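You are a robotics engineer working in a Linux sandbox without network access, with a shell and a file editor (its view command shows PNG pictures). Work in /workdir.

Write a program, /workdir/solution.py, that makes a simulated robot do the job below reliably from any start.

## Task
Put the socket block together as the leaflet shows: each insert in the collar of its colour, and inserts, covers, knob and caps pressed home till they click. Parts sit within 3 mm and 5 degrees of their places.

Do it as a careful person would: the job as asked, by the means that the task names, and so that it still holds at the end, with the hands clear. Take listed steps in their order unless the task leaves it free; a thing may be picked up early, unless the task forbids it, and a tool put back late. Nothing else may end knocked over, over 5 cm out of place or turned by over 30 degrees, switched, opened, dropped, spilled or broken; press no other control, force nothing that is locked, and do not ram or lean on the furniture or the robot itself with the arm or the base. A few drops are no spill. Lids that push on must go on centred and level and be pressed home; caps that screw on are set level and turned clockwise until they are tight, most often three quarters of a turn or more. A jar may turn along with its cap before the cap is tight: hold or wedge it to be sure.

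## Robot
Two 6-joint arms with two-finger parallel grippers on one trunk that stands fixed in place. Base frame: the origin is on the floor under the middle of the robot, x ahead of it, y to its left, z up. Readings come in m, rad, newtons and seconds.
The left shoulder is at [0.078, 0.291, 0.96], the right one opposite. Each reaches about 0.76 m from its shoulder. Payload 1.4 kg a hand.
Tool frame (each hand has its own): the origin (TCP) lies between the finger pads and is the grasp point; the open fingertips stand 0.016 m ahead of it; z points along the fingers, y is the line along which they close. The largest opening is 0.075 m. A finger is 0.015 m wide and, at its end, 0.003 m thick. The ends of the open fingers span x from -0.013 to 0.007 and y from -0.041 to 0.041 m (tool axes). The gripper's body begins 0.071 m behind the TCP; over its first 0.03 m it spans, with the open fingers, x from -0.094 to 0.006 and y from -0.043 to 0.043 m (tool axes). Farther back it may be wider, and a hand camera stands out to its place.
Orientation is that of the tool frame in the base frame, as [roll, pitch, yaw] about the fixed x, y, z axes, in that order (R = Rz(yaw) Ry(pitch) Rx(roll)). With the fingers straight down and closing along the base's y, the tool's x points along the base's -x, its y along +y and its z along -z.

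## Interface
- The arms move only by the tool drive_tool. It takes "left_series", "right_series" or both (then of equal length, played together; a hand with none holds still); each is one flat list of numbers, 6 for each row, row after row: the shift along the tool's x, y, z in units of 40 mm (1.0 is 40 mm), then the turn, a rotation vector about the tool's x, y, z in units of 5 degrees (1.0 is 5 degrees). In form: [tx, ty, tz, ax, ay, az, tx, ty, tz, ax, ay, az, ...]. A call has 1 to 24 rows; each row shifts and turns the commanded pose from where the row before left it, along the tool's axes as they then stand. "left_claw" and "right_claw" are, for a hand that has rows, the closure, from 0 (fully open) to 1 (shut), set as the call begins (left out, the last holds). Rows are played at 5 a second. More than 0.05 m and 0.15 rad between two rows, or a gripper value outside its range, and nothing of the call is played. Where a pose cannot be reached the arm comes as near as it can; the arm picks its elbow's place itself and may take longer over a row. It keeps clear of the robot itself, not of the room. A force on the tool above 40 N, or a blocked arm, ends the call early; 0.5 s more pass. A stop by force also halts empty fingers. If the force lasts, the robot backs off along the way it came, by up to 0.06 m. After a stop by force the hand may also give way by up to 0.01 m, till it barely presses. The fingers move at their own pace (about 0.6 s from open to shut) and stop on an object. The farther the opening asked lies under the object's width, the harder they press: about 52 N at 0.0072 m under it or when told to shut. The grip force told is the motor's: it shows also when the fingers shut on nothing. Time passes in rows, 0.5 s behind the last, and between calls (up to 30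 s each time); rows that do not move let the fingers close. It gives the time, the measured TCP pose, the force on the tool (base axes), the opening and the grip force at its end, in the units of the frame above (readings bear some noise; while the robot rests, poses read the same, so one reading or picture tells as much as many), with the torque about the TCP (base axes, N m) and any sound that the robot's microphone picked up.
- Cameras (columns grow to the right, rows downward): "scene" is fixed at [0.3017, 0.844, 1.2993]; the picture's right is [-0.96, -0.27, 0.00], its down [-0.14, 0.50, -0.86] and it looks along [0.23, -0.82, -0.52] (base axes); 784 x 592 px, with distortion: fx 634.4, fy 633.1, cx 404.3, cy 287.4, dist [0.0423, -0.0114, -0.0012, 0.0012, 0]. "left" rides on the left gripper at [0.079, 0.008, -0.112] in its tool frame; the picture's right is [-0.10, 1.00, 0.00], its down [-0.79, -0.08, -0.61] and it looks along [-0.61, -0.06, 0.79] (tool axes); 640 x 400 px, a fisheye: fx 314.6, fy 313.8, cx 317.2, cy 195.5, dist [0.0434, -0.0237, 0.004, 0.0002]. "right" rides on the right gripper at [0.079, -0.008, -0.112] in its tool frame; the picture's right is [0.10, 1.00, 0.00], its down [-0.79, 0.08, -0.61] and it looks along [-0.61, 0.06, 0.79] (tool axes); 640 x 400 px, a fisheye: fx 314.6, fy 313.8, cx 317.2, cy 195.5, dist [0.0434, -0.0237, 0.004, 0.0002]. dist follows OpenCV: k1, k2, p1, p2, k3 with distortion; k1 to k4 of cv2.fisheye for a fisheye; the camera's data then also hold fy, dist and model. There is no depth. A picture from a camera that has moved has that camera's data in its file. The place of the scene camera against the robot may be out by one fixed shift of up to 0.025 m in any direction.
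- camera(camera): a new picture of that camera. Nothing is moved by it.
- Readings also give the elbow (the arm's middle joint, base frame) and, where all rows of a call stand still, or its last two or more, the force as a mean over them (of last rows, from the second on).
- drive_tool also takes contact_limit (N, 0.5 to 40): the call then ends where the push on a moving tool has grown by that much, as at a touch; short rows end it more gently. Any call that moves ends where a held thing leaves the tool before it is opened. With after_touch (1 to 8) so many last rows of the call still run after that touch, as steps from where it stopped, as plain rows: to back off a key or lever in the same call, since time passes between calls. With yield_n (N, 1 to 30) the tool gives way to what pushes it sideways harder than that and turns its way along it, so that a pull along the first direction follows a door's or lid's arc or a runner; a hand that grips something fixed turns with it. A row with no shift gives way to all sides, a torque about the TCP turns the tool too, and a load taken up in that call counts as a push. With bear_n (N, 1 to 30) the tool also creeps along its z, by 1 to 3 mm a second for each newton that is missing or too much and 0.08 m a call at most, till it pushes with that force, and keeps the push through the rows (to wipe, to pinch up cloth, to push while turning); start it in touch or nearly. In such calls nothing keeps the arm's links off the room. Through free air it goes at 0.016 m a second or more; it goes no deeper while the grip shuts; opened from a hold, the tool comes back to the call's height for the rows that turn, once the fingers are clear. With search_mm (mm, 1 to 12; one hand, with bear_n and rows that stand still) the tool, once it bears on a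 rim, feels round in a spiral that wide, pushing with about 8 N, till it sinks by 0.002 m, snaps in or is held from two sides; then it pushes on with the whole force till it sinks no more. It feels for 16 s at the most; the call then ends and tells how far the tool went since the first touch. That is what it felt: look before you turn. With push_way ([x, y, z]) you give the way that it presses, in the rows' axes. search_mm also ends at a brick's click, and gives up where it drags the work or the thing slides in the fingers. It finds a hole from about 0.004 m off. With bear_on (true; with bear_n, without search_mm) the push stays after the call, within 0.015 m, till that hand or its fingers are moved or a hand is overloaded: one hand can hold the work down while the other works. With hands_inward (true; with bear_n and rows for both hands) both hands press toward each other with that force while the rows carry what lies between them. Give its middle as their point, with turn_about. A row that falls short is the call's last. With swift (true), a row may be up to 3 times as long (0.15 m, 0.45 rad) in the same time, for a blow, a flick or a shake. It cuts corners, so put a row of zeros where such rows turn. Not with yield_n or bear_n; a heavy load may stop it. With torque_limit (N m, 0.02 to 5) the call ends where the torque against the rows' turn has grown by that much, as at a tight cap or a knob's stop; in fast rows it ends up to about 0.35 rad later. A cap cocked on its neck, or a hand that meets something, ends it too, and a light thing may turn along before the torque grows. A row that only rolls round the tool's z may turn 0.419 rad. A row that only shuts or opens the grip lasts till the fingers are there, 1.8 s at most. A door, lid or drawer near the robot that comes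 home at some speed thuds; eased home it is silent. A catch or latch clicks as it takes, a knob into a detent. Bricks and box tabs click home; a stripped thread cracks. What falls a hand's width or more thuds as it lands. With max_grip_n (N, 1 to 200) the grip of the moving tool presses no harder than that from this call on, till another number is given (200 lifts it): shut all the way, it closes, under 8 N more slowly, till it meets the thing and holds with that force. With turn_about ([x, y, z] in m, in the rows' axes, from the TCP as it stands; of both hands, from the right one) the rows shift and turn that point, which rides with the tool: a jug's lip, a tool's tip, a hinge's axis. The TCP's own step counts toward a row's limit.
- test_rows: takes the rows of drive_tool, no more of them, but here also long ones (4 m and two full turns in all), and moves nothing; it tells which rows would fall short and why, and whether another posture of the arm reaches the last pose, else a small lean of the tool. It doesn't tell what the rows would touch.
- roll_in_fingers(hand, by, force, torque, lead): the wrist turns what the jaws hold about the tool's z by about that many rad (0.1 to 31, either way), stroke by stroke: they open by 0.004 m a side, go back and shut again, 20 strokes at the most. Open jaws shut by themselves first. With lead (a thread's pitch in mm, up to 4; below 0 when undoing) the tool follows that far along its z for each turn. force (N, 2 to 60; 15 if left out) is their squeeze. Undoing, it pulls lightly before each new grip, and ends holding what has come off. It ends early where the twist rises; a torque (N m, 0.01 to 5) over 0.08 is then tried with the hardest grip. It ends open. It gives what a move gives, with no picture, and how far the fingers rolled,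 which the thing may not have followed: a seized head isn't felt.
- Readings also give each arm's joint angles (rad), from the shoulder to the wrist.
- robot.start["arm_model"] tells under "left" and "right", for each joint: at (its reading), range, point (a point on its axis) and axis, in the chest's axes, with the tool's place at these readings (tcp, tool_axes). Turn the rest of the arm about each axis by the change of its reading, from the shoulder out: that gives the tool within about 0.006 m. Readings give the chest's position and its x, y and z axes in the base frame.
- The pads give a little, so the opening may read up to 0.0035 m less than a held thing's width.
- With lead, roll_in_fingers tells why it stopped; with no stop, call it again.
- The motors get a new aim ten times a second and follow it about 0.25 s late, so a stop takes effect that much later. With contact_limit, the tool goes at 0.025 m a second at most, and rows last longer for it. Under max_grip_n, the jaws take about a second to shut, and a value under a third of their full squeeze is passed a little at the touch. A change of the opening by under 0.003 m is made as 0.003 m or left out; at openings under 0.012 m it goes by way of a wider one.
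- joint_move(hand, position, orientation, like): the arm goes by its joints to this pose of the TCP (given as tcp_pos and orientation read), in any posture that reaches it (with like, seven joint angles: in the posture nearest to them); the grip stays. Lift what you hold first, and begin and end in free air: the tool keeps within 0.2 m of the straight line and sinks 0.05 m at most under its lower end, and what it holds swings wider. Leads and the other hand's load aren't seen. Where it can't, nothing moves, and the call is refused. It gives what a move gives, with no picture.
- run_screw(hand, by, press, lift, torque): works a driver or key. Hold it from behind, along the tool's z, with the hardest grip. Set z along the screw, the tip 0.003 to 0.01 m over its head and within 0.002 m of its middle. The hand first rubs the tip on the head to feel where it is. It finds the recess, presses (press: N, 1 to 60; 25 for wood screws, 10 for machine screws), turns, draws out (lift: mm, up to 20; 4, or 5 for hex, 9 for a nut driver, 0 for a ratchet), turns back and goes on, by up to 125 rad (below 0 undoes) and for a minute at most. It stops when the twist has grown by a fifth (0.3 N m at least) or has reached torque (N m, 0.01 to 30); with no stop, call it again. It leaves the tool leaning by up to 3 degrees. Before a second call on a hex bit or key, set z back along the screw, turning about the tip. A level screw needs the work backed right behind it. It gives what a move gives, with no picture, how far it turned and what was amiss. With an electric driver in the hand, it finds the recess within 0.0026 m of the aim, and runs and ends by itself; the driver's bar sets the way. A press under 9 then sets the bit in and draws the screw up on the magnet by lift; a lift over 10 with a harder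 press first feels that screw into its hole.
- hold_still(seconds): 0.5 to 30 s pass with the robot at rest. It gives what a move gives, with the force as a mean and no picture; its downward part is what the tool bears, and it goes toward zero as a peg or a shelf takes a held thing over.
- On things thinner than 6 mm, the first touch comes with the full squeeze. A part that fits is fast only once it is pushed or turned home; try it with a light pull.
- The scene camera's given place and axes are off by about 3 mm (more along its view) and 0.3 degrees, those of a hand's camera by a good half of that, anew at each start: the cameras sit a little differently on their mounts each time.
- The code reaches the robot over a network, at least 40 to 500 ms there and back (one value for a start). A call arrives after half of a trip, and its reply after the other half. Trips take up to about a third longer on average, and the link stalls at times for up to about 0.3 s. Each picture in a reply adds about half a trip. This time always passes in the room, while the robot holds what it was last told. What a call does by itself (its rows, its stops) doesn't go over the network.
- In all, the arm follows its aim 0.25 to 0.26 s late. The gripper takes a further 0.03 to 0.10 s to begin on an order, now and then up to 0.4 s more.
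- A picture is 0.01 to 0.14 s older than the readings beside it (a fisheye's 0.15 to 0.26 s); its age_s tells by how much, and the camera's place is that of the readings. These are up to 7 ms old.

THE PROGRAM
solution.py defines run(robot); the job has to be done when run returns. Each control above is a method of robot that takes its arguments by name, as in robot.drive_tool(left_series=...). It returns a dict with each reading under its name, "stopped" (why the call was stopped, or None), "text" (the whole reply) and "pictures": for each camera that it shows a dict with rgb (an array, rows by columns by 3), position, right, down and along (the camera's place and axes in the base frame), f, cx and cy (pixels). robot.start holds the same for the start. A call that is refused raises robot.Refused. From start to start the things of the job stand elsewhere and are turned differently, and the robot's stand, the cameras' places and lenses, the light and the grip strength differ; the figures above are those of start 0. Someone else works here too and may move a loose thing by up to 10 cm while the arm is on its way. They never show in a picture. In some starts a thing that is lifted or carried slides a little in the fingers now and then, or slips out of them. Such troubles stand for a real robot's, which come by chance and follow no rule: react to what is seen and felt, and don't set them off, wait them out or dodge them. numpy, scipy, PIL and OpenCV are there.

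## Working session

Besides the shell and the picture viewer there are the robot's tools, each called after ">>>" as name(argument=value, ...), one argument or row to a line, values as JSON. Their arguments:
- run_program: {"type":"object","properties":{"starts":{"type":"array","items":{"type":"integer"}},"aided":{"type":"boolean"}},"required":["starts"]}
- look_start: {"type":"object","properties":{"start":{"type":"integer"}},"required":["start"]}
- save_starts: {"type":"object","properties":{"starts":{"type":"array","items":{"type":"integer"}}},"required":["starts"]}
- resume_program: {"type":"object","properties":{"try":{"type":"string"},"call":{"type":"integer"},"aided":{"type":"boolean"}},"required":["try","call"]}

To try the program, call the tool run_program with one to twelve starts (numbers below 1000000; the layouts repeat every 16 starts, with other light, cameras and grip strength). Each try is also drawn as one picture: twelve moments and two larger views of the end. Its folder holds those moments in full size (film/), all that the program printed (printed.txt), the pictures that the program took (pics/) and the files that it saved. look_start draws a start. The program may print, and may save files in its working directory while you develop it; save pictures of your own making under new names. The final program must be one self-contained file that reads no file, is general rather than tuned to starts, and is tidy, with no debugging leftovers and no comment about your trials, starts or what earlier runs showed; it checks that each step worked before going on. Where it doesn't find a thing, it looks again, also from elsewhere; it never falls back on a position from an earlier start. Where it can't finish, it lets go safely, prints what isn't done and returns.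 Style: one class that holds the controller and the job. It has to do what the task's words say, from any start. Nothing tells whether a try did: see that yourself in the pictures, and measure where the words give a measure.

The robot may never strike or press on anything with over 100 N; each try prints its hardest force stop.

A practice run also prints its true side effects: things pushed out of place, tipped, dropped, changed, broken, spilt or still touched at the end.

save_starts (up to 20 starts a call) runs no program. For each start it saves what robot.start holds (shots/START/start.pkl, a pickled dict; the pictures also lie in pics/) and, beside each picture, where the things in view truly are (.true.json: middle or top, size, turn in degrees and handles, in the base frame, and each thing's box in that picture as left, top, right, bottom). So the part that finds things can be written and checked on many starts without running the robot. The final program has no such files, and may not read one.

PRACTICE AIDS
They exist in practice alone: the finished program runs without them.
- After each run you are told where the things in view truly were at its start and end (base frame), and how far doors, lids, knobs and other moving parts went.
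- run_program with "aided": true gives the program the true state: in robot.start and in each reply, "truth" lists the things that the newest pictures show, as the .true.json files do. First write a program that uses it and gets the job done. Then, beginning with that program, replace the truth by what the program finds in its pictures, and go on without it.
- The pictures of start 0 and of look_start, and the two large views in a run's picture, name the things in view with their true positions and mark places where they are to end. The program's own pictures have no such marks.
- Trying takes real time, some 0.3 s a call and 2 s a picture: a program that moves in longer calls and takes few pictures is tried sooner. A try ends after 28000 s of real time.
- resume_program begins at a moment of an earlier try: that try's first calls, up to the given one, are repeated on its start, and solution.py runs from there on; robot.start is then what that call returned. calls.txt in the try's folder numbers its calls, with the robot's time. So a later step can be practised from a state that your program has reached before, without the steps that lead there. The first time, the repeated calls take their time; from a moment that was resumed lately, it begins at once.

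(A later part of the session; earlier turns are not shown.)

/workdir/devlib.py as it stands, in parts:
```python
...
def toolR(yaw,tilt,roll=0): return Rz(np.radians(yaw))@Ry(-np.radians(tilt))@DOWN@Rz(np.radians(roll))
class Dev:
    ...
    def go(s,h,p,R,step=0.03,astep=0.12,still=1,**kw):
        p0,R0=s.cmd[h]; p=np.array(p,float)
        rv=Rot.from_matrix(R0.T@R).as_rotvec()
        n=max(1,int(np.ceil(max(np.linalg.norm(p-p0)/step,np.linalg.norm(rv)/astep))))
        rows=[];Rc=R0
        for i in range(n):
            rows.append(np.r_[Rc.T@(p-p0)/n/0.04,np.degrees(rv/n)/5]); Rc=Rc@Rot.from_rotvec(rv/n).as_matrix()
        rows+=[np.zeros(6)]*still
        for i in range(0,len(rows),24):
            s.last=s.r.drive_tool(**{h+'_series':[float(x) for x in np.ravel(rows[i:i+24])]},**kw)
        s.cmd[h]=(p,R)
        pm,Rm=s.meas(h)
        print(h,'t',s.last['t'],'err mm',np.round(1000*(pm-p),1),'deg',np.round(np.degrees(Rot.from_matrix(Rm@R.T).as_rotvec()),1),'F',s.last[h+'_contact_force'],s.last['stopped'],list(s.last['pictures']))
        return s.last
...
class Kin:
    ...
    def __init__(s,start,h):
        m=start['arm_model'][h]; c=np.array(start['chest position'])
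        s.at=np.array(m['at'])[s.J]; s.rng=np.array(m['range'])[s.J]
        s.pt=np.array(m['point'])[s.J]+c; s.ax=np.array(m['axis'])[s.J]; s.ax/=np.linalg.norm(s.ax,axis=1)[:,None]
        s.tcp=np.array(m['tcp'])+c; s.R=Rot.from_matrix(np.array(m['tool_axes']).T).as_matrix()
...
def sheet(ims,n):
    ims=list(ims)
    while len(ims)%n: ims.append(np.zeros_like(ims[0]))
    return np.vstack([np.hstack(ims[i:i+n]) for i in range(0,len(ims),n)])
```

View /workdir/v/a.png

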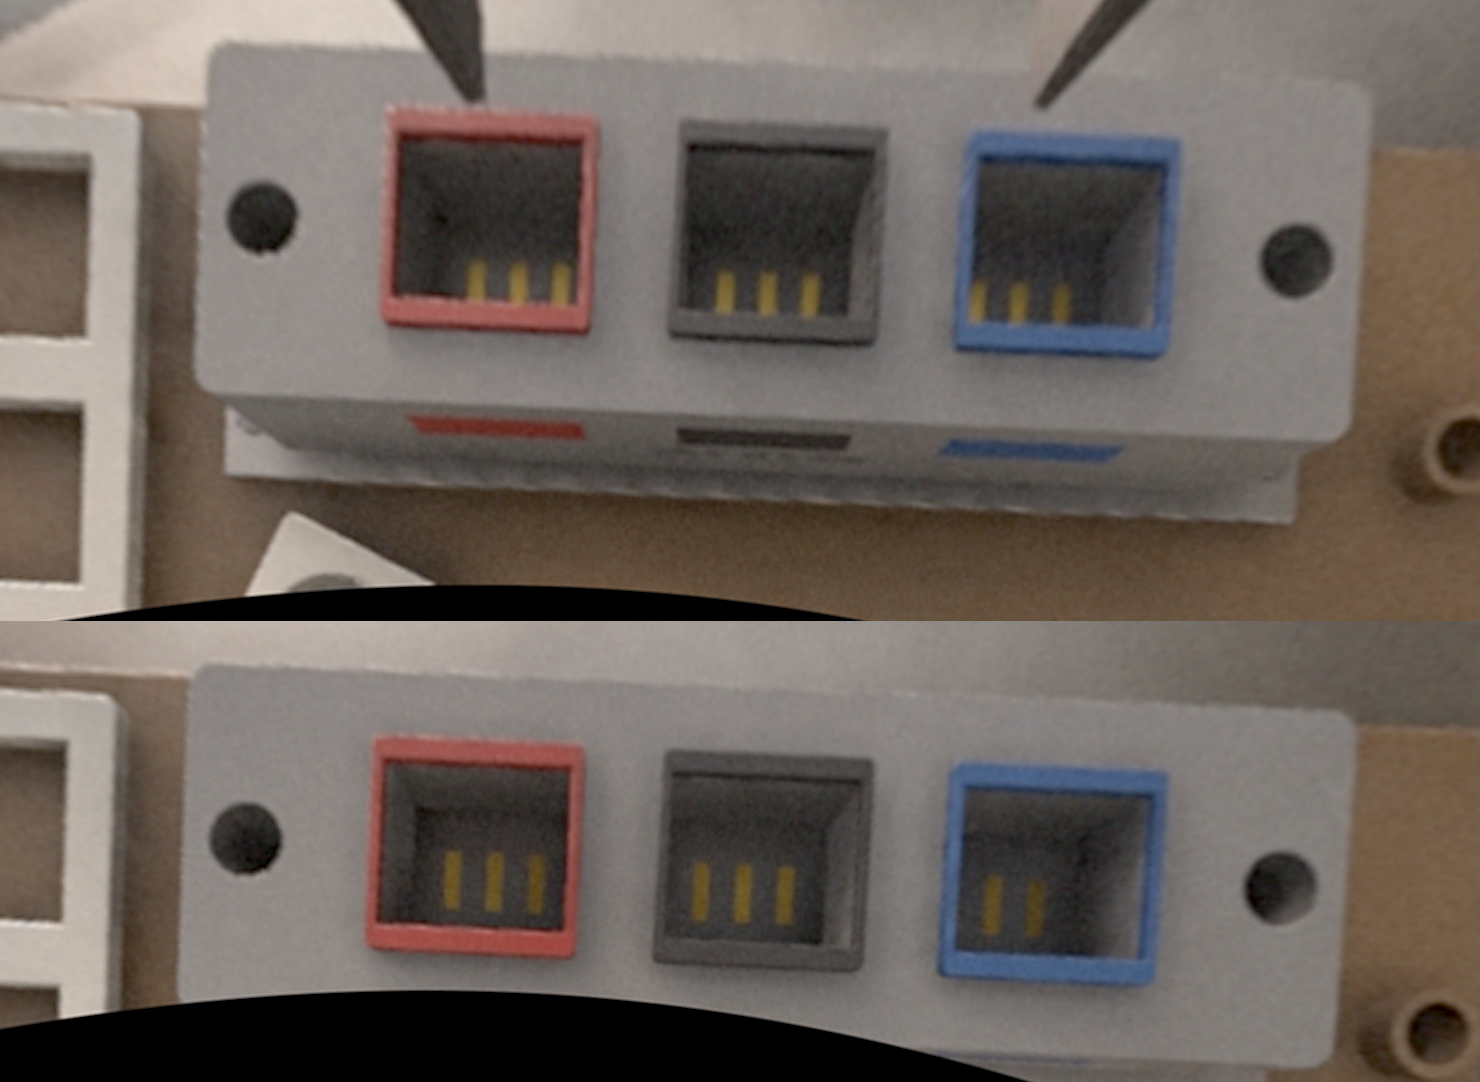

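```bash
cd /workdir; mkdir -p src; cat > src/p0_head.py <<'E'
"""Puts the socket block together: inserts, frame, covers, knob and caps, in the leaflet's order."""
import itertools

import cv2
import numpy as np
from scipy.spatial import ConvexHull
from scipy.spatial.transform import Rotation

MM = 0.001
DEG = np.pi / 180
EX, EY, EZ = np.eye(3)
HANDS = ("left", "right")


# ---------------------------------------------------------------- poses (4 x 4 matrices)

def unit(v):
    return v / (np.linalg.norm(v, axis=-1, keepdims=True) + 1e-12)


def rot(vector):
    return cv2.Rodrigues(np.asarray(vector, float))[0]


def rotvec(matrix):
    return Rotation.from_matrix(matrix[:3, :3]).as_rotvec()


def pose(place=(0, 0, 0), turn=np.eye(3)):
    out = np.eye(4)
    out[:3, :3], out[:3, 3] = turn, place
    return out


def spin(axis, degrees):
    return pose(turn=rot(axis * degrees * DEG))


def inv(p):
    return pose(-p[:3, :3].T @ p[:3, 3], p[:3, :3].T)


def carry(p, points):
    """The points, given in the frame of pose p (or of a stack of poses), in the outer frame."""
    return points @ np.swapaxes(p[..., :3, :3], -1, -2) + p[..., None, :3, 3]


def moved(p, shift):
    return pose(p[:3, 3] + shift, p[:3, :3])


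def gap(a, b):
    """Distance and angle between two poses."""
    cosine = (np.sum(a[:3, :3] * b[:3, :3]) - 1) / 2
    return np.linalg.norm(a[:3, 3] - b[:3, 3]), np.arccos(np.clip(cosine, -1, 1))


def swing(a, b):
    """The smallest rotation that takes direction a to direction b."""
    axis = np.cross(a, b)
    return rot(unit(axis) * np.arctan2(np.linalg.norm(axis), a @ b))
E
cat > src/p1_shape.py <<'E'


# ---------------------------------------------------------------- shapes of the parts (drawn in mm)

PLAIN, RED, BLUE, DARK, WHITE, BRASS, GREY = range(7)
# The way in RGB in which each paint stands out from what is around it.
TONES = np.array([[0, 0, 0], [.82, -.55, -.27], [-.75, 0, .75], [-.58, -.58, -.58], [0, 0, 0],
                  [.5, .3, -.8], [0, 0, 0]], np.float32)


def oblong(length, width, z, x=0.0, y=0.0, corner=0.0):
    """Outline of a level rectangle, anticlockwise, with its corners rounded."""
    points = []
    for k, (sx, sy) in enumerate([(1, 1), (-1, 1), (-1, -1), (1, -1)]):
        for a in np.pi / 2 * (k + (np.linspace(0, 1, 3) if corner else np.zeros(1))):
            points.append([x + sx * (length / 2 - corner) + corner * np.cos(a),
                           y + sy * (width / 2 - corner) + corner * np.sin(a), z])
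    return np.array(points) * MM


def circle(diameter, z, x=0.0, sides=20):
    a = np.arange(sides) * 2 * np.pi / sides
    radius = diameter / 2 / np.cos(np.pi / sides) ** 0.7
    return np.c_[x + radius * np.cos(a), radius * np.sin(a), np.full(sides, z)] * MM


def hull_planes(points):
    """The convex solid round the points, as rows (normal, offset) that are negative inside."""
    return np.unique(np.round(ConvexHull(points).equations, 5), axis=0)


class Shape:
    """A rigid thing as edge samples to match, spots of known paint and convex solids."""

    def __init__(self, step):
        self.step = step * MM
        self.edges, self.spots, self.solids, self.corners = [], [], [], []

    def edge(self, a, b, face1, face2, paint, outward=None):
        count = max(1, int(round(np.linalg.norm(b - a) / self.step)))
        outward = unit(face1 + face2) if outward is None else outward
        for t in (np.arange(count) + 0.5) / count:
            self.edges.append(np.r_[a + t * (b - a), unit(b - a), face1, face2, outward, paint])

    def solid(self, *outlines):
        self.solids.append(hull_planes(np.vstack(outlines)))
        self.corners.append(np.vstack(outlines))

    def walls(self, low, high, paint, rims=(True, True), hole=False):
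        """The edges of the walls that join two outlines."""
        normals = unit(np.cross(np.roll(low, -1, 0) - low, high - low)) * (-1 if hole else 1)
        for i, normal in enumerate(normals):
            j = (i + 1) % len(low)
            for outline, face, wanted in zip((low, high), (-EZ, EZ), rims):
                if wanted:
                    self.edge(outline[i], outline[j], normal, face, paint)
            if not hole and np.linalg.norm(high[j] - low[j]) > 4 * MM:
                self.edge(low[j], high[j], normal, normals[j], paint)

    def block(self, low, high, paint, rims=(True, True)):
        self.solid(low, high)
        self.walls(low, high, paint, rims)
        for outline, face, wanted in zip((low, high), (-EZ, EZ), rims):
            if wanted:
                self.dots(outline.mean(0) + 0.8 * (outline - outline.mean(0))[::len(outline) // 4], face, paint)
        middle = (low + high) / 2
        ahead = np.roll(middle, -1, 0)
        normals = unit(np.cross(ahead - middle, high - low))
        for i in np.argsort(-np.round(np.linalg.norm(ahead - middle, axis=1), 4), kind="stable")[:len(low)]:
            if len(low) > 12 and i % 2 == 0 or np.linalg.norm(ahead[i] - middle[i]) > 10 * MM:
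                shares = [0.5] if len(low) > 12 else [0.2, 0.5, 0.8]
                self.dots([middle[i] + s * (ahead[i] - middle[i]) for s in shares], normals[i], paint)

    def mark(self, outline, face, paint):
        """A patch of paint, or a hole, on a face."""
        for a, b in zip(outline, np.roll(outline, -1, 0)):
            out = unit(np.cross(b - a, face))
            self.edge(a, b, face, face, paint, out * np.sign(out @ (a - outline.mean(0))))
        self.dots([outline.mean(0)], face, paint)

    def dots(self, points, face, paint):
        self.spots += [np.r_[p, face, paint] for p in points]

    def finish(self):
        rows, spots = np.array(self.edges), np.array(self.spots)
        self.at, self.along, self.face1, self.face2, self.outward = np.split(rows[:, :15], 5, axis=1)
        self.paint = rows[:, 15].astype(int)
        bend = np.sum(self.face1 * self.face2, 1)
        self.flat, self.sharp = bend > 0.9999, bend < 0.6
        self.spot_at, self.spot_face, self.spot_paint = spots[:, :3], spots[:, 3:6], spots[:, 6].astype(int)
        self.points = np.vstack(self.corners)
        self.middle = (self.points.min(0) + self.points.max(0)) / 2
        self.radius = np.linalg.norm(self.points - self.middle, axis=1).max()
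        return self
E
cat > src/p2_view.py <<'E'


# ---------------------------------------------------------------- pictures

def ray_hits(solids, points, eye, grow):
    """Whether a solid lies between each point and the eye, and whether one lies behind the point."""
    before = np.zeros(np.broadcast_shapes(points.shape, eye.shape)[:-1], bool)
    behind = before.copy()
    for planes in solids:
        here = points @ planes[:, :3].T + planes[:, 3] - grow
        slope = eye @ planes[:, :3].T + planes[:, 3] - grow - here
        cut = -here / np.where(np.abs(slope) < 1e-9, 1e-9, slope)
        enter = np.where(slope <= -1e-9, cut, -np.inf).max(-1)
        leave = np.where(slope > -1e-9, cut, np.inf).min(-1)
        before |= np.maximum(enter, 0) < np.minimum(leave, 1)
        behind |= enter < np.minimum(leave, 0)
    return before, behind


def placed(solids, p):
    """Convex solids carried into the outer frame by pose p."""
    return [planes @ inv(p) for planes in solids]


class View:
    """One picture of a hand camera, in which shapes are matched edge by edge."""

    def __init__(self, picture, screens=()):
        self.rgb = picture["rgb"]
        self.eye = np.array(picture["position"], float)
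        self.axes = Rotation.from_matrix(np.array([picture[k] for k in ("right", "down", "along")])).as_matrix()
        self.focal = np.array([picture["f"], picture["fy"]])
        self.centre = np.array([picture["cx"], picture["cy"]])
        self.dist = np.array(picture["dist"], float)
        self.screens = list(screens)
        raw = self.rgb.astype(np.float32)
        self.fine = cv2.GaussianBlur(raw, (0, 0), 0.8)
        self.soft = cv2.GaussianBlur(raw, (0, 0), 1.5)
        self.grain = max(0.5, float(np.median(np.abs(self.fine[:150, 1:] - self.fine[:150, :-1]))) * 2.2)

    def bent(self, angle):
        k, square = self.dist, angle * angle
        return angle * (1 + square * (k[0] + square * (k[1] + square * (k[2] + square * k[3]))))

    def pixels(self, points):
        local = (points - self.eye) @ self.axes.T
        off = np.hypot(local[..., 0], local[..., 1]) + 1e-12
        angle = np.minimum(np.arctan2(off, local[..., 2]), 1.5)
        return local[..., :2] * (self.bent(angle) / off)[..., None] * self.focal + self.centre

    def rays(self, pixels):
        flat = (np.asarray(pixels, float) - self.centre) / self.focal
        off = np.linalg.norm(flat, axis=-1)
        angle = off.copy()
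        for _ in range(6):
            angle -= self.bent(angle) - off
        return np.concatenate([unit(flat) * np.sin(angle)[..., None], np.cos(angle)[..., None]], -1) @ self.axes

    def inside(self, pixels, margin=4):
        height, width = self.rgb.shape[:2]
        return ((pixels > margin).all(-1) & (pixels[..., 0] < width - margin) & (pixels[..., 1] < height - margin)
                & (np.linalg.norm(pixels - self.centre, axis=-1) < 345))

    @staticmethod
    def sample(image, pixels):
        flat = pixels.reshape(-1, 2).astype(np.float32)
        grid = np.resize(flat, (len(flat) // 512 + 1, 512, 2))
        values = cv2.remap(image, grid, None, cv2.INTER_LINEAR, borderMode=cv2.BORDER_REPLICATE)
        return values.reshape(grid.shape[0] * 512, -1)[:len(flat)].reshape(*pixels.shape[:-1], -1)

    def outline(self, shape, poses, screens):
        """The edge samples that show at each pose: pose index, sample index, and if paint ends there."""
        eye = np.einsum("hji,hj->hi", poses[:, :3, :3], self.eye - poses[:, :3, 3])[:, None]
        sight = unit(eye - shape.at)
        one, two = np.sum(sight * shape.face1, -1), np.sum(sight * shape.face2, -1)
        border = (one > 0) != (two > 0)
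        shows = border | shape.sharp & (np.minimum(one, two) > 0.1) | shape.flat & (one > 0.12)
        shows &= np.abs(np.sum(sight * shape.along, -1)) < 0.97
        h, i = np.nonzero(shows)
        hidden, backed = ray_hits(shape.solids, shape.at[i], eye[h, 0], -0.25 * MM)
        points = np.einsum("nij,nj->ni", poses[h, :3, :3], shape.at[i]) + poses[h, :3, 3]
        hidden |= ray_hits(self.screens + list(screens), points, self.eye, 0.0)[0]
        keep = ~hidden & self.inside(self.pixels(points))
        painted = shape.flat[i] | border[h, i] & (~backed | (shape.paint[i] != shape.paint[0]))
        return h[keep], i[keep], painted[keep]

    def probe(self, shape, poses, h, i, painted, reach):
        """Edge strength on lines across the samples, up to `reach` pixels to either side."""
        turn = poses[h, :3, :3]
        points = np.einsum("nij,nj->ni", turn, shape.at[i]) + poses[h, :3, 3]
        along = np.einsum("nij,nj->ni", turn, shape.along[i])
        across = unit(np.cross(points - self.eye, along))
        across *= np.where(np.sum(across * np.einsum("nij,nj->ni", turn, shape.outward[i]), 1) < 0, -1, 1)[:, None]
        here = self.pixels(points)
        way = (self.pixels(points + 0.1 * MM * across) - here) / (0.1 * MM)
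        side = unit(self.pixels(points + 0.1 * MM * along) - here)
        scale = np.linalg.norm(way, axis=1)
        stride = 1.0 if reach > 4 else 0.5
        steps = np.arange(-reach - 1, reach + 1.01, stride)
        line = here[:, None] + steps[:, None] * unit(way)[:, None]
        if reach > 4:
            colour = self.sample(self.soft, line)
        else:
            colour = sum(self.sample(self.fine, line + k * side[:, None]) for k in (-2, 0, 2)) / 3
        lag = int(2 / stride)
        fall = colour[:, :-lag] - colour[:, lag:]
        size = np.sqrt(np.einsum("nsc,nsc->ns", fall, fall))
        agree = np.einsum("nsc,nc->ns", fall, TONES[shape.paint[i]] * painted[:, None])
        size = np.clip(size + 1.5 * np.minimum(agree, 0), 0, None) + np.maximum(agree, 0)
        size /= self.grain * 2 + 0.04 * colour.mean((1, 2))[:, None]
        return points, across, scale, steps[lag // 2:-lag // 2], size

    def match(self, shape, poses, h, i, painted, reach):
        """For each sample: how far off the nearest good edge is (pixels) and how sure it is."""
        points, across, scale, steps, size = self.probe(shape, poses, h, i, painted, reach)
        left, mid, right = size[:, :-2], size[:, 1:-1], size[:, 2:]
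        sure = np.where((mid >= left) & (mid > right), mid * mid / (mid * mid + 2.0), 0)
        sure *= (mid / (size.max(1, keepdims=True) + 1e-6)) ** 0.35
        best = np.argmax(sure * np.exp(-0.5 * (steps[1:-1] / (0.6 * reach)) ** 2), 1)
        n = np.arange(len(best))
        a, b, c = left[n, best], mid[n, best], right[n, best]
        off = steps[1:-1][best] + np.clip(0.5 * (c - a) / (2 * b - a - c + 1e-6), -0.5, 0.5) * (steps[1] - steps[0])
        return points, across, scale, off, sure[n, best]

    def fit(self, shape, poses, reaches=(8, 6, 4, 3, 2, 2), slack=(10 * MM, 15 * DEG), screens=()):
        """Moves each pose till the shape's edges lie on the picture's; `slack` ties it to where it began."""
        poses = np.array(poses, float).reshape(-1, 4, 4)
        first = poses.copy()
        tie = np.diag(np.concatenate([np.ones(3) / s ** 2 for s in slack])) if np.ndim(slack) == 1 else slack
        for reach in reaches:
            h, i, painted = self.outline(shape, poses, screens)
            if not len(h):
                break
            points, across, scale, off, sure = self.match(shape, poses, h, i, painted, reach)
            pivots = carry(poses, shape.middle[None])[:, 0]
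            rows = np.c_[across, np.cross(points - pivots[h], across)] * scale[:, None]
            drift = np.c_[pivots - carry(first, shape.middle[None])[:, 0],
                          Rotation.from_matrix(poses[:, :3, :3] @ np.swapaxes(first[:, :3, :3], 1, 2)).as_rotvec()]
            member = (h == np.arange(len(poses))[:, None]).astype(float)
            step, spread = np.zeros((len(poses), 6)), 0.25 * reach
            for width in (3, 1.5, 1):
                rest = off - np.sum(rows * step[h], 1)
                weighted = rows * (sure / (1 + (rest / (width * spread)) ** 2) ** 2 / (2 * spread) ** 2)[:, None]
                normal = (member @ (weighted[:, :, None] * rows[:, None]).reshape(-1, 36)).reshape(-1, 6, 6) + tie
                step = np.linalg.solve(normal, (member @ (weighted * off[:, None]) - drift @ tie)[..., None])[..., 0]
            poses[:, :3, :3] = Rotation.from_rotvec(step[:, 3:]).as_matrix() @ poses[:, :3, :3]
            poses[:, :3, 3] = pivots + step[:, :3] - poses[:, :3, :3] @ shape.middle
        return poses

    def support(self, shape, poses, screens=(), tight=1.0):
        """For each pose, the share of its showing edges that the picture bears out, and how many show."""
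        poses = np.array(poses, float).reshape(-1, 4, 4)
        h, i, painted = self.outline(shape, poses, screens)
        if not len(h):
            return np.zeros(len(poses)), np.zeros(len(poses))
        off, sure = self.match(shape, poses, h, i, painted, 3)[3:]
        weight = np.where(painted, 1.0, 0.5)
        total = np.bincount(h, weight, len(poses))
        return np.bincount(h, weight * sure * np.exp(-0.5 * (off / tight) ** 2), len(poses)) / (total + 2), total
E
cat > dims.py <<'E'
import sys
exec(open('src/p0_head.py').read()+open('src/p1_shape.py').read()+open('src/p2_view.py').read())
import pickle
from devlib import sheet
def label(x,z,w,h,y): return np.array([[x-w/2,y,z-h/2],[x+w/2,y,z-h/2],[x+w/2,y,z+h/2],[x-w/2,y,z+h/2]])*MM
def box(L=292,W=88,H=47,r=6,pitch=71,co=53,cw=53,ci=47,cj=41.5,ch=51,hx=131,hd=18,ft=3,lz=25,lw=44,lh=14):
    s=Shape(5)
    s.block(oblong(L,W,ft,corner=r),oblong(L,W,H,corner=r),GREY,(False,True))
    s.block(oblong(320,104,0),oblong(320,104,ft),GREY,(False,True))
    for k,c in zip((-1,0,1),(RED,DARK,BLUE)):
        s.walls(oblong(co,cw,H,k*pitch),oblong(co,cw,ch,k*pitch),c)
        s.walls(oblong(ci,cj,H,k*pitch),oblong(ci,cj,ch,k*pitch),PLAIN,(False,True),hole=True)
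        s.solid(oblong(co,cw,H,k*pitch),oblong(co,cw,ch,k*pitch))
        s.mark(label(k*pitch,lz,lw,lh,-W/2),-EY,c)
    for k in(-1,1): s.mark(circle(hd,H,k*hx,12),EZ,DARK)
    return s.finish()
def insert(bh=30,hl=38,hw=26,H=43,px=10,pl=6,pw=10):
    s=Shape(3.5)
    s.block(oblong(46,40,0),oblong(46,40,bh),RED); s.block(oblong(hl,hw,bh),oblong(hl,hw,H),RED,(False,True))
    for k in(-1,1): s.mark(oblong(pl,pw,H,k*px),EZ,BRASS)
    return s.finish()
def frame(wx=54,wy=54,pitch=71,r=4,H=7):
    s=Shape(5)
    s.walls(oblong(222,80,0,corner=r),oblong(222,80,H,corner=r),WHITE)
    for k in(-1,0,1): s.walls(oblong(wx,wy,0,k*pitch),oblong(wx,wy,H,k*pitch),WHITE,hole=True)
    for k in(-1,1):
        s.solid(oblong(218,40-wy/2,0,0,k*(20+wy/4)),oblong(218,40-wy/2,H,0,k*(20+wy/4)))
        s.solid(oblong(pitch-wx,wy,0,k*pitch/2),oblong(pitch-wx,wy,H,k*pitch/2))
        e=111-pitch-wx/2
        s.solid(oblong(e,wy,0,k*(111-e/2)),oblong(e,wy,H,k*(111-e/2)))
    s.dots([[0,.03,.007]],EZ,WHITE)
    return s.finish()
def swicov(H=15.5,dl=12,dw=3.5,r=2.5,dy=0):
    s=Shape(4); s.block(oblong(56,56,0,corner=r),oblong(56,56,H,corner=r),WHITE); s.mark(oblong(dl,dw,H,0,dy),EZ,RED); return s.finish()
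def soccov(H=21,d=39,px=9.5,pd=5,pz=10,r=2.5):
    s=Shape(4); s.block(oblong(56,56,0,corner=r),oblong(56,56,H,corner=r),WHITE); s.mark(circle(d,H),EZ,PLAIN)
    for k in(-1,1): s.mark(circle(pd,pz,k*px,8),EZ,DARK)
    s.solids=[hull_planes(np.vstack([oblong(56,56,0),oblong(56,56,pz)]))]
    return s.finish()
def timcov(H=14,sd=6,top=24,r=2.5):
    s=Shape(4); s.block(oblong(56,56,0,corner=r),oblong(56,56,H,corner=r),WHITE); s.block(circle(sd,H,0,10),circle(sd,top,0,10),BRASS); return s.finish()
def knob(H=17):
    s=Shape(4); s.block(circle(28,0),circle(28,H),BLUE); return s.finish()
def cap(sd=17.5,sh=12,H=22):
    s=Shape(4); s.block(circle(24,sh),circle(24,H),DARK); s.block(circle(sd,0),circle(sd,sh),DARK,(True,False)); return s.finish()
import inspect
def defaults(f): return {k:v.default for k,v in inspect.signature(f).parameters.items()}
def calib(f,views,poses,free=None,its=4,**over):
    D=defaults(f); D.update(over); free=free or list(D)
    for it in range(its):
        s=f(**D); A=[];b=[]
        ders=[]
        for k in free:
            for e in(0.02,-0.02):
                t=f(**{**D,k:D[k]+e})
                if t.at.shape==s.at.shape: break
            ders.append((t.at-s.at)/e if t.at.shape==s.at.shape else 0*s.at)
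        for n,v in enumerate(views):
            poses[n]=v.fit(s,poses[n],(4,3,2,2))[0]
            P=poses[n][None]; h,i,pa=v.outline(s,P,()); pts,ac,sc,off,sure=v.match(s,P,h,i,pa,3 if it<its-1 else 2)
            w=np.sqrt(sure/(1+(off/(1.5 if it<its-1 else .8))**2))
            J=np.zeros((len(i),len(free)+6*len(views)))
            for m,d in enumerate(ders): J[:,m]=np.sum(ac*(d[i]@P[0,:3,:3].T),1)*sc
            J[:,len(free)+6*n:len(free)+6*n+6]=np.c_[ac*MM,np.cross(pts-P[0,:3,3],ac)*DEG]*sc[:,None]
            A.append(J*w[:,None]); b.append(off*w)
        A=np.vstack(A);b=np.concatenate(b); N=A.T@A+0.05*np.eye(A.shape[1]); x=np.linalg.solve(N,A.T@b)
        for m,k in enumerate(free): D[k]+=x[m]
    sd=np.sqrt(np.diag(np.linalg.inv(N)))*0.5
    print(f.__name__,' '.join('%s=%.2f(%.2f)'%(k,D[k],sd[m]) for m,k in enumerate(free)),'sup',[round(float(v.support(s,p)[0][0]),2) for v,p in zip(views,poses)])
    return f(**D),poses
def overlay(v,s,p,w=None,out=300,screens=(),gamma=0.6):
    h,i,pa=v.outline(s,p[None],screens); u=v.pixels(carry(p,s.at[i])); c=v.pixels(carry(p,s.middle[None]))[0]
    if w is None: w=int(2.3*s.radius*315/np.linalg.norm(p[:3,3]-v.eye))
    k=out/w; M=np.array([[-k,0,k*c[0]+out/2],[0,-k,k*c[1]+out/2]])
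    im=cv2.warpAffine(np.ascontiguousarray(v.rgb[:,:,::-1]),M,(out,out),flags=cv2.INTER_CUBIC); im=(255*(im/255.)**gamma).astype(np.uint8)
    for q,a in zip(u@M[:,:2].T+M[:,2],pa): cv2.circle(im,tuple((q*8).astype(int)),9,(0,255,0) if a else (0,255,255),-1,cv2.LINE_AA,3)
    return im
def init(v,s,centre,Rs,spread=0.008):
    H=[]
    for R in Rs:
        for dx in(-1,0,1):
            for dy in(-1,0,1): H.append(pose(np.array(centre)+spread*np.array([dx,dy,0])-R@s.middle,R))
    P=v.fit(s,H,(12,10,8,6,4,3,2,2)); return P[np.argmax(v.support(s,P)[0])]
if __name__=='__main__':
    st,log=pickle.load(open('runs/004_start4/log.pkl','rb'))
    V=lambda ids:[View(log[i][2]['pictures'][log[i][1]]) for i in ids]
    Z=lambda a:rot(EZ*a*DEG)
    ims=[]
    for f,ids,c,Rs in[(insert,[30,31,32,28],[0.391,0.405,0.761],[Z(64)]),(swicov,[21,22,23,20],[0.334,0.117,0.76],[Z(-117)]),(soccov,[24,25,26,27,28],[0.382,0.215,0.762],[Z(-115)]),
        (timcov,[15,19],[0.259,0.008,0.761],[rot(a*16*DEG)@Z(-70) for a in(-EX,-EY)]),(knob,[2,3,4,5],[0.442,-0.166,0.748],[Z(0)]),(cap,[10,11,12],[0.234,-0.063,0.751],[rot(EX*np.pi)]),(cap,[13,14],[0.37,-0.026,0.763],[Z(0)]),
        (frame,[27,28,29],[0.422,0.318,0.765],[Z(0),Z(-2.5)]),(box,[18,19,20,28],[0.484,0.095,0.777],[Z(-90),Z(-92.5)])]:
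        vs=V(ids); ps=[init(v,f(),c,Rs) for v in vs]
        s,ps=calib(f,vs,ps,its=6)
        print('   ',[np.round(1000*(carry(p,s.middle[None])[0]-c),0) for p in ps],[np.round(rotvec(p[:3,:3]@Rs[0].T)/DEG,1) for p in ps])
        if f in(box,frame): ims2=ims2+[overlay(v,s,p,500,750) for v,p in zip(vs[:1],ps)] if f is box else [overlay(vs[0],s,ps[0],400,750)]
        else: ims+=[overlay(v,s,p) for v,p in zip(vs[:3 if f in(insert,soccov) else 2],ps)]
    cv2.imwrite('v/a.png',np.vstack([sheet(ims[:15],5),np.hstack(ims2)[200:560]]))
E
time python3 dims.py
```

```text
insert bh=30.36(0.40) hl=38.36(0.14) hw=27.36(0.09) H=42.21(0.48) px=10.08(0.06) pl=6.04(0.12) pw=10.11(0.14) sup [0.81, 0.69, 0.82, 0.83]
    [array([1., 5., 1.]), array([1., 3., 0.]), array([2., 3., 3.]), array([ 7.,  4., -0.])] [array([ 1. , -1.9, -2.9]), array([ 3.9, -2.8, -2.6]), array([ 0.6, -1.6, -2.8]), array([ 0.3, -2.2, -2.6])]
swicov H=14.50(0.20) dl=13.51(0.35) dw=3.73(0.15) r=1.94(0.15) dy=0.02(0.08) sup [0.91, 0.91, 0.94, 0.9]
    [array([  0., -11.,   2.]), array([ 1., -7.,  2.]), array([-0., -6.,  3.]), array([ 6.,  0., -4.])] [array([-2. , -1.2, -3.2]), array([-1.7,  1.1, -3.5]), array([-0.3,  0.2, -2.8]), array([-1.7, -2.4, -2.9])]
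soccov H=20.59(0.20) d=38.61(0.06) px=9.44(0.06) pd=4.13(0.08) pz=10.40(0.21) r=2.75(0.14) sup [0.95, 0.9, 0.89, 0.88, 0.9]
    [array([ 1., -2.,  1.]), array([ 2., -5.,  2.]), array([ 3., -7.,  3.]), array([-1., -0., -1.]), array([-2.,  4., -1.])] [array([-0.2, -1. , -2.1]), array([-1. , -0.8, -2.6]), array([-1.3, -1.4, -2.4]), array([-1. , -2.1, -2.3]), array([-0.5, -0.9, -2.3])]
timcov H=14.32(0.22) sd=5.08(0.18) top=23.79(0.32) r=1.51(0.29) sup [0.89, 0.88]
    [array([-2., 13.,  2.]), array([-1.,  2., -5.])] [array([ 18.5, -16.5,   2.5]), array([ 14.4, -18.3,   1.4])]
knob H=17.00(0.35) sup [0.86, 0.87, 0.81, 0.84]
    [array([ 4.,  1., -8.]), array([ 5.,  6., -9.]), array([ 4., 10., -6.]), array([ 3., 12., -4.])] [array([2.4, 0.9, 0.6]), array([-0.7,  1. ,  1.2]), array([-1.4,  0.1, -1.9]), array([-2.8, -4. ,  8.1])]
cap sd=17.22(0.15) sh=8.96(0.29) H=17.59(0.52) sup [0.72, 0.72, 0.53]
    [array([-2., 12., -0.]), array([-3., 15.,  1.]), array([ 2.,  3., 27.])] [array([5.4, 1.9, 8.7]), array([ 0.7, -4. , -0. ]), array([  7.3, -23.4,  -0.8])]
cap sd=21.42(0.66) sh=11.06(1.69) H=26.06(1.29) sup [0.72, 0.78]
    [array([ 1., 13., -1.]), array([ 4., 10., -3.])] [array([25.4, -1.3, -5.2]), array([ 15. , -14.6,  -6.1])]
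frame wx=53.06(0.07) wy=53.01(0.07) pitch=71.18(0.05) r=4.89(0.36) H=5.71(0.11) sup [0.83, 0.79, 0.72]
    [array([4., 1., 4.]), array([3., 2., 3.]), array([2., 1., 3.])] [array([ 0.1, -1.5, -2.7]), array([-0.5, -1. , -2.7]), array([ 0.4, -1.5, -2.5])]
box L=289.64(0.28) W=87.56(0.13) H=46.82(0.79) r=5.87(0.31) pitch=70.97(0.07) co=51.36(0.08) cw=51.42(0.09) ci=46.48(0.10) cj=40.50(0.09) ch=50.91(0.80) hx=128.77(0.15) hd=17.73(0.16) ft=7.89(0.81) lz=28.88(0.81) lw=46.06(0.21) lh=19.68(0.36) sup [0.78, 0.76, 0.82, 0.72]
    [array([ 1., -9.,  5.]), array([ 4., -6.,  5.]), array([ 5., -5.,  5.]), array([-9.,  0.,  3.])] [array([-0.7, -1. , -2.8]), array([-1. , -1.7, -2.6]), array([-1.1, -2. , -2.7]), array([ 0.5, -1.3, -2.6])]
real	0m10.075s
user	0m13.754s
sys	0m0.280s
```

View /workdir/v/a.png

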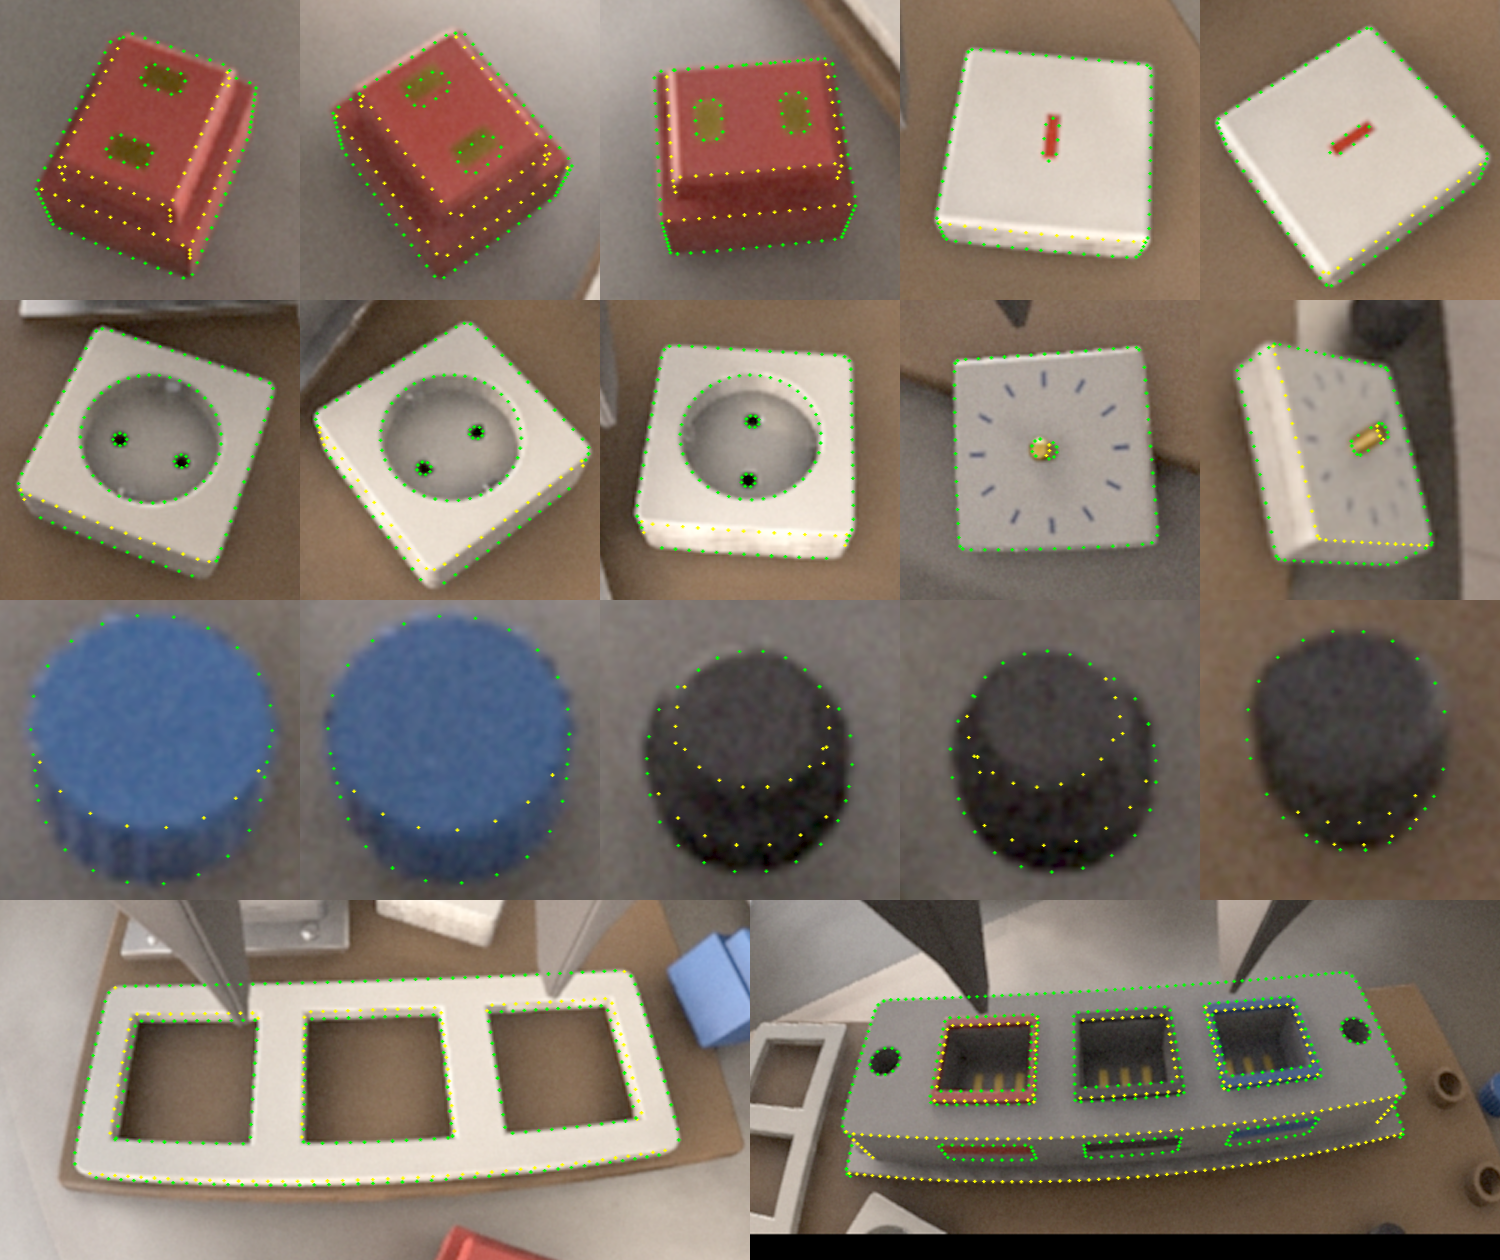

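```bash
cd /workdir; sed -i "s/        print(h,'t',s.last\['t'\]/        print(file=LOG,*(h,'t',s.last['t']/; s/list(s.last\['pictures'\]))$/list(s.last['pictures'])),flush=True)/" devlib.py; sed -i "s/^DOWN=/LOG=open('dev.log','a')\nDOWN=/" devlib.py
cat devlib.py > solution.py; cat >> solution.py <<'E'
def run(robot):
    d=Dev(robot); rec=[]
    d.go('right',[0.3,-0.3,0.98],toolR(0,0))
    p=np.array([0.47,0.10,0.87]); R=toolR(0,25)
    d.go('left',p,R)
    def step(dp,pic=True,dr=None):
        nonlocal p,R
        p=p+np.array(dp)*0.001
        if dr is not None: R=Rot.from_rotvec(np.radians(dr)).as_matrix()@R
        r=d.go('left',p,R,still=0)
        rec.append((p.copy(),R.copy(),r,robot.camera(camera='left')['pictures']['left'] if pic else None))
    step([0,0,0])
    for ax in range(3):
        for s in (1,-1):
            for i in range(8): step(np.eye(3)[ax]*s*1.5,i%2==1)
    for s in (1,-1):
        for i in range(4): step([0,0,0],i%2==1,[0,0,s*0.6])
    pickle.dump((robot.start,rec),open('rec.pkl','wb'))
    # what is the commanded pose after a stop by force, and after a row that falls short
    d.go('left',[0.30,0.20,0.87],toolR(0,0))
    r=d.go('left',[0.305,0.20,0.74],toolR(0,0),step=0.01,contact_limit=6,left_claw=1.0); print(r['text'],file=LOG)
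    for i in range(2): r=robot.drive_tool(left_series=[0]*6); print(r['left_tcp_pos'],r['left_contact_force'],file=LOG)
    r=robot.drive_tool(left_series=[0,0,-1,0,0,0]); print(r['left_tcp_pos'],r['left_contact_force'],file=LOG)
    r=robot.drive_tool(left_series=[0,0,-1,0,0,0]*2); print(r['left_tcp_pos'],r['left_contact_force'],file=LOG)
    r=robot.drive_tool(left_series=[-1,0,0,0,0,0]*8); print(r['text'],file=LOG)
    r=robot.drive_tool(left_series=[1,0,0,0,0,0]*2); print(r['left_tcp_pos'],r['left_orientation'],file=LOG)
    LOG.flush()
E
```

```text
(no output)
```

>>> run_program(
  starts=[4],
)

```text
start 4: the program ran to its end; ended at 87 s after 96 calls; force stops 0; side effects: none; picture: runs/005_start4/film.png
truly, at the start (base frame, m): wall box middle [0.484, 0.095, 0.777], turned -90.0 degrees; cover frame middle [0.422, 0.318, 0.765], turned 0.0 degrees; switch insert middle [0.391, 0.405, 0.761], turned 64.0 degrees; socket insert middle [0.306, -0.187, 0.76], turned 164.0 degrees; timer insert middle [0.257, 0.29, 0.77], turned 12.0 degrees; switch cover middle [0.334, 0.117, 0.76], turned -117.0 degrees; socket cover middle [0.382, 0.215, 0.762], turned -115.0 degrees; timer cover middle [0.259, 0.008, 0.761], turned -70.0 degrees; timer knob middle [0.442, -0.166, 0.748], turned 118.0 degrees; blanking cap middle [0.234, -0.063, 0.751], turned 169.0 degrees; blanking cap middle [0.37, -0.026, 0.763], turned -67.0 degrees; brown parts board middle [0.41, 0.11, 0.751], turned -90.0 degrees; tart middle [0.516, 0.533, 0.754], turned 147.0 degrees
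truly, at the end (base frame, m): wall box middle [0.484, 0.095, 0.777], turned -90.0 degrees; cover frame middle [0.422, 0.318, 0.765], turned 0.0 degrees; switch insert middle [0.391, 0.405, 0.761], turned 64.0 degrees; socket insert middle [0.306, -0.187, 0.76], turned 164.0 degrees; timer insert middle [0.257, 0.29, 0.77], turned 12.0 degrees; switch cover middle [0.334, 0.117, 0.76], turned -117.0 degrees; socket cover middle [0.382, 0.215, 0.762], turned -114.0 degrees; timer cover middle [0.259, 0.008, 0.761], turned -70.0 degrees; timer knob middle [0.442, -0.166, 0.748], turned 118.0 degrees; blanking cap middle [0.234, -0.063, 0.751], turned 169.0 degrees; blanking cap middle [0.37, -0.026, 0.763], turned -67.0 degrees; brown parts board middle [0.41, 0.11, 0.751], turned -90.0 degrees; tart middle [0.516, 0.533, 0.754], turned 147.0 degrees; socket block leaflet middle [0.787, 0.02, 0.873], turned -94.0 degrees; tart middle [0.6, 0.532, 0.754], turned -99.0 degrees; tart middle [0.684, 0.533, 0.754], turned 15.0 degrees
```

```bash
cd /workdir; tail -n +60 runs/005_start4/dev.log | grep -v -e right_ -e chest -e elbow | cut -c1-260; cat > /tmp/an.py <<'E'
exec(open('dims.py').read().split("if __name__")[0])
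np.set_printoptions(precision=1,suppress=True,linewidth=170,floatmode='fixed')
st,rec=pickle.load(open('runs/005_start4/rec.pkl','rb'))
s=box(L=289.7,W=87.6,H=46.8,co=51.4,cw=51.4,ci=46.5,cj=40.5,ch=50.9,hx=128.8,hd=17.7,ft=7.9,lz=28.9,lw=46,lh=19.7)
P=None
for n,(p,R,r,pic) in enumerate(rec):
    M=pose(r['left_tcp_pos'],Rotation.from_euler('xyz',r['left_orientation']).as_matrix())
    if pic is None: continue
    v=View(pic)
    P=init(v,s,[0.484,0.095,0.777],[rot(-EZ*a*DEG) for a in(90,92.5)]) if P is None else v.fit(s,P,(4,3,2,2))[0]
    if n==0: P0=P.copy(); p0=p;R0=R
    T=P0@inv(P)@M
    print(n,'cmd',(p-p0)*1e3,'read',(M[:3,3]-p0)*1e3,rotvec(M[:3,:3]@R0.T)/DEG,'true-read',(T[:3,3]-M[:3,3])*1e3,rotvec(T[:3,:3]@M[:3,:3].T)/DEG,r['left_contact_force'])
E
python3 /tmp/an.py
```

```text
left t 74.2 err mm [ 2.2 -2.2 -1.3] deg [ 0.5 -0.1  0.2] F [1.9, -1.0, -0.6] None []
left t 79.7 err mm [ 1.6 -0.4 28. ] deg [ 0.2 -0.6 -0.4] F [-0.6, 0.2, 0.4] stopped in row 13 (left hand): the force on the tool changed by as much as was asked; the commanded pose now lies on the row's line, as far along as the tool got []
t: 79.7
left_tcp_pos: [0.3066, 0.1996, 0.768]
left_orientation: [3.138, 0.011, 3.134]
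left_contact_force: [-0.6, 0.2, 0.4]
left_ft_torque: [0.0, 0.06, -0.04]
left_grip_width: 0.0
left_grip_force: 35.3
left_joint angles: [0.337, 0.461, 0.0, 2.19, 0.483, 1.578, 0.332]
left joints allow a turn about the tool's z of: [2.443, -1.745]
stopped in row 13 (left hand): the force on the tool changed by as much as was asked; the commanded pose now lies on the row's line, as far along as the tool got
[0.3067, 0.1996, 0.768] [-0.2, -0.2, 0.4]
[0.3067, 0.1996, 0.768] [0.1, 0.0, 1.1]
[0.305, 0.1986, 0.8025] [-0.1, 0.9, -1.3]
[0.3025, 0.2005, 0.8815] [-0.5, 0.1, -1.6]
t: 85.7
left_tcp_pos: [0.5282, 0.1958, 0.8972]
left_orientation: [-3.13, 0.096, 3.136]
left_contact_force: [-6.3, 0.8, -0.5]
left_ft_torque: [-0.02, -0.25, 0.04]
left_grip_width: 0.0
left_grip_force: 35.2
left_joint angles: [0.204, 1.086, 0.0, 0.496, 1.463, 1.578, 0.197]
left hand out of reach, approached as far as the arm can: row 6 (row 6: joint 4 at its end (1 is at the shoulder); short by 0.032 m and 0.0 rad)
left joints allow a turn about the tool's z of: [2.269, -1.92]
[0.4351, 0.2024, 0.8838] [3.137, 0.009, 3.136]
0 cmd [0.0 0.0 0.0] read [-3.8  1.5  3.3] [-0.1  0.3 -0.1] true-read [ 0.0  0.0 -0.0] [ 0.0  0.0 -0.0] [-2.2, 2.1, 0.2]
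2 cmd [3.0 0.0 0.0] read [-0.2  0.9  2.4] [-0.1  0.1  0.1] true-read [-0.4 -1.1 -0.0] [ 0.0  0.0 -0.1] [-3.1, 1.0, 0.6]
4 cmd [6.0 0.0 0.0] read [ 3.6 -0.2  3.0] [-0.3 -0.2  0.1] true-read [-0.8 -1.8 -0.1] [-0.0 -0.0 -0.2] [-2.4, 0.8, 0.1]
6 cmd [9.0 0.0 0.0] read [ 7.0 -1.0  3.3] [-0.3 -0.3  0.2] true-read [-1.0 -2.5  0.1] [-0.0 -0.1 -0.3] [-2.3, 0.8, 0.5]
8 cmd [12.0  0.0  0.0] read [10.3 -1.6  3.6] [-0.3 -0.4  0.1] true-read [-1.3 -2.9  0.4] [-0.0 -0.1 -0.3] [-3.0, 2.0, 0.0]
10 cmd [9.0 0.0 0.0] read [10.2 -1.9  3.9] [-0.3 -0.4  0.0] true-read [-1.1 -2.5  0.3] [-0.0 -0.0 -0.3] [0.7, -0.4, 0.4]
12 cmd [6.0 0.0 0.0] read [ 7.2 -0.5  0.7] [-0.1  0.1 -0.1] true-read [-0.9 -1.7 -0.1] [ 0.0 -0.0 -0.2] [0.2, 0.7, 0.5]
14 cmd [3.0 0.0 0.0] read [ 1.8  0.5 -4.4] [ 0.4  0.9 -0.1] true-read [-0.4 -0.7 -0.5] [ 0.1  0.0 -0.1] [3.5, -1.3, -0.3]
16 cmd [0.0 0.0 0.0] read [-0.5  0.8 -5.2] [ 0.4  0.9 -0.1] true-read [ 0.1  0.0 -0.5] [0.1 0.1 0.0] [2.7, -1.0, 0.1]
18 cmd [0.0 3.0 0.0] read [-1.3  2.6 -4.7] [0.3 0.9 0.1] true-read [-0.4 -0.9 -0.7] [ 0.1  0.1 -0.1] [2.7, -0.8, 0.1]
20 cmd [0.0 6.0 0.0] read [-1.9  4.5 -3.9] [0.3 0.7 0.0] true-read [-0.8 -2.3 -0.6] [ 0.0  0.0 -0.2] [2.1, -2.0, -0.1]
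22 cmd [0.0 9.0 0.0] read [-0.9  7.3 -3.9] [0.4 0.7 0.1] true-read [-0.8 -2.3 -0.5] [ 0.0  0.0 -0.2] [2.2, -1.4, -0.3]
24 cmd [ 0.0 12.0  0.0] read [-0.3 10.8 -4.8] [0.4 0.7 0.1] true-read [-0.7 -2.3 -0.6] [ 0.1  0.0 -0.2] [1.7, -0.4, -0.5]
26 cmd [0.0 9.0 0.0] read [-0.8  9.7 -4.9] [0.6 0.7 0.0] true-read [-0.2 -1.4 -0.5] [ 0.0  0.1 -0.1] [0.8, -0.5, 0.3]
28 cmd [0.0 6.0 0.0] read [-1.0  8.2 -4.5] [ 0.4  0.6 -0.1] true-read [ 0.5 -0.3 -0.3] [0.1 0.0 0.0] [-0.5, 1.7, -0.5]
30 cmd [0.0 3.0 0.0] read [-1.2  5.6 -3.5] [ 0.2  0.5 -0.1] true-read [ 0.3 -0.0 -0.3] [0.0 0.0 0.0] [1.2, 0.1, -0.6]
32 cmd [0.0 0.0 0.0] read [-0.5  0.9 -0.6] [-0.1  0.2 -0.0] true-read [ 0.0 -0.0 -0.3] [ 0.0 -0.0 -0.0] [-2.5, 0.8, -1.4]
34 cmd [0.0 0.0 3.0] read [-1.1  0.8  0.3] [ 0.0  0.3 -0.1] true-read [ 0.0  0.2 -0.4] [ 0.0 -0.0  0.0] [-0.9, 2.0, -0.5]
36 cmd [0.0 0.0 6.0] read [-1.3  1.1  2.0] [ 0.1  0.5 -0.1] true-read [-0.2 -0.3 -0.3] [ 0.0  0.0 -0.0] [-2.0, 1.3, -0.9]
38 cmd [0.0 0.0 9.0] read [-1.4  1.4  3.6] [ 0.2  0.7 -0.0] true-read [-0.3 -0.2 -0.5] [0.0 0.0 0.0] [-0.4, 0.3, -1.3]
40 cmd [ 0.0  0.0 12.0] read [-1.2  1.0  6.6] [ 0.2  0.7 -0.0] true-read [-0.3 -0.2 -0.6] [ 0.0  0.0 -0.0] [0.3, 1.0, -1.2]
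42 cmd [0.0 0.0 9.0] read [-1.1  1.0  6.5] [ 0.2  0.7 -0.0] true-read [-0.3 -0.3 -0.5] [ 0.0 -0.0 -0.0] [0.5, -0.1, -1.2]
44 cmd [0.0 0.0 6.0] read [1.0 0.1 6.8] [-0.1  0.3 -0.1] true-read [-0.4 -0.5 -0.2] [ 0.0 -0.0 -0.0] [1.9, -1.4, 0.9]
46 cmd [0.0 0.0 3.0] read [0.7 0.2 4.6] [-0.1  0.1 -0.1] true-read [-0.3 -0.4 -0.1] [ 0.0  0.0 -0.0] [3.0, -0.6, 0.5]
48 cmd [0.0 0.0 0.0] read [-0.2  0.0  1.9] [-0.1  0.1 -0.1] true-read [-0.2 -0.1 -0.2] [-0.0 -0.0 -0.0] [0.9, -1.0, 1.2]
50 cmd [0.0 0.0 0.0] read [0.7 0.4 1.0] [-0.2 -0.2  1.1] true-read [ 0.1 -0.1 -0.2] [ 0.0 -0.0 -0.0] [0.3, -0.9, 0.3]
52 cmd [0.0 0.0 0.0] read [-0.3  0.9  0.2] [-0.2  0.0  2.0] true-read [-0.0 -0.2 -0.1] [-0.0 -0.0 -0.0] [-1.1, 1.6, -0.7]
54 cmd [0.0 0.0 0.0] read [-0.4  0.8  0.3] [-0.1  0.0  1.6] true-read [-0.1 -0.4 -0.2] [ 0.0 -0.1  0.0] [0.1, -0.8, 0.2]
56 cmd [0.0 0.0 0.0] read [-0.3  1.3  0.4] [0.3 0.0 0.5] true-read [ 0.1 -0.1 -0.0] [ 0.0 -0.1  0.0] [0.1, -0.1, -0.1]
```

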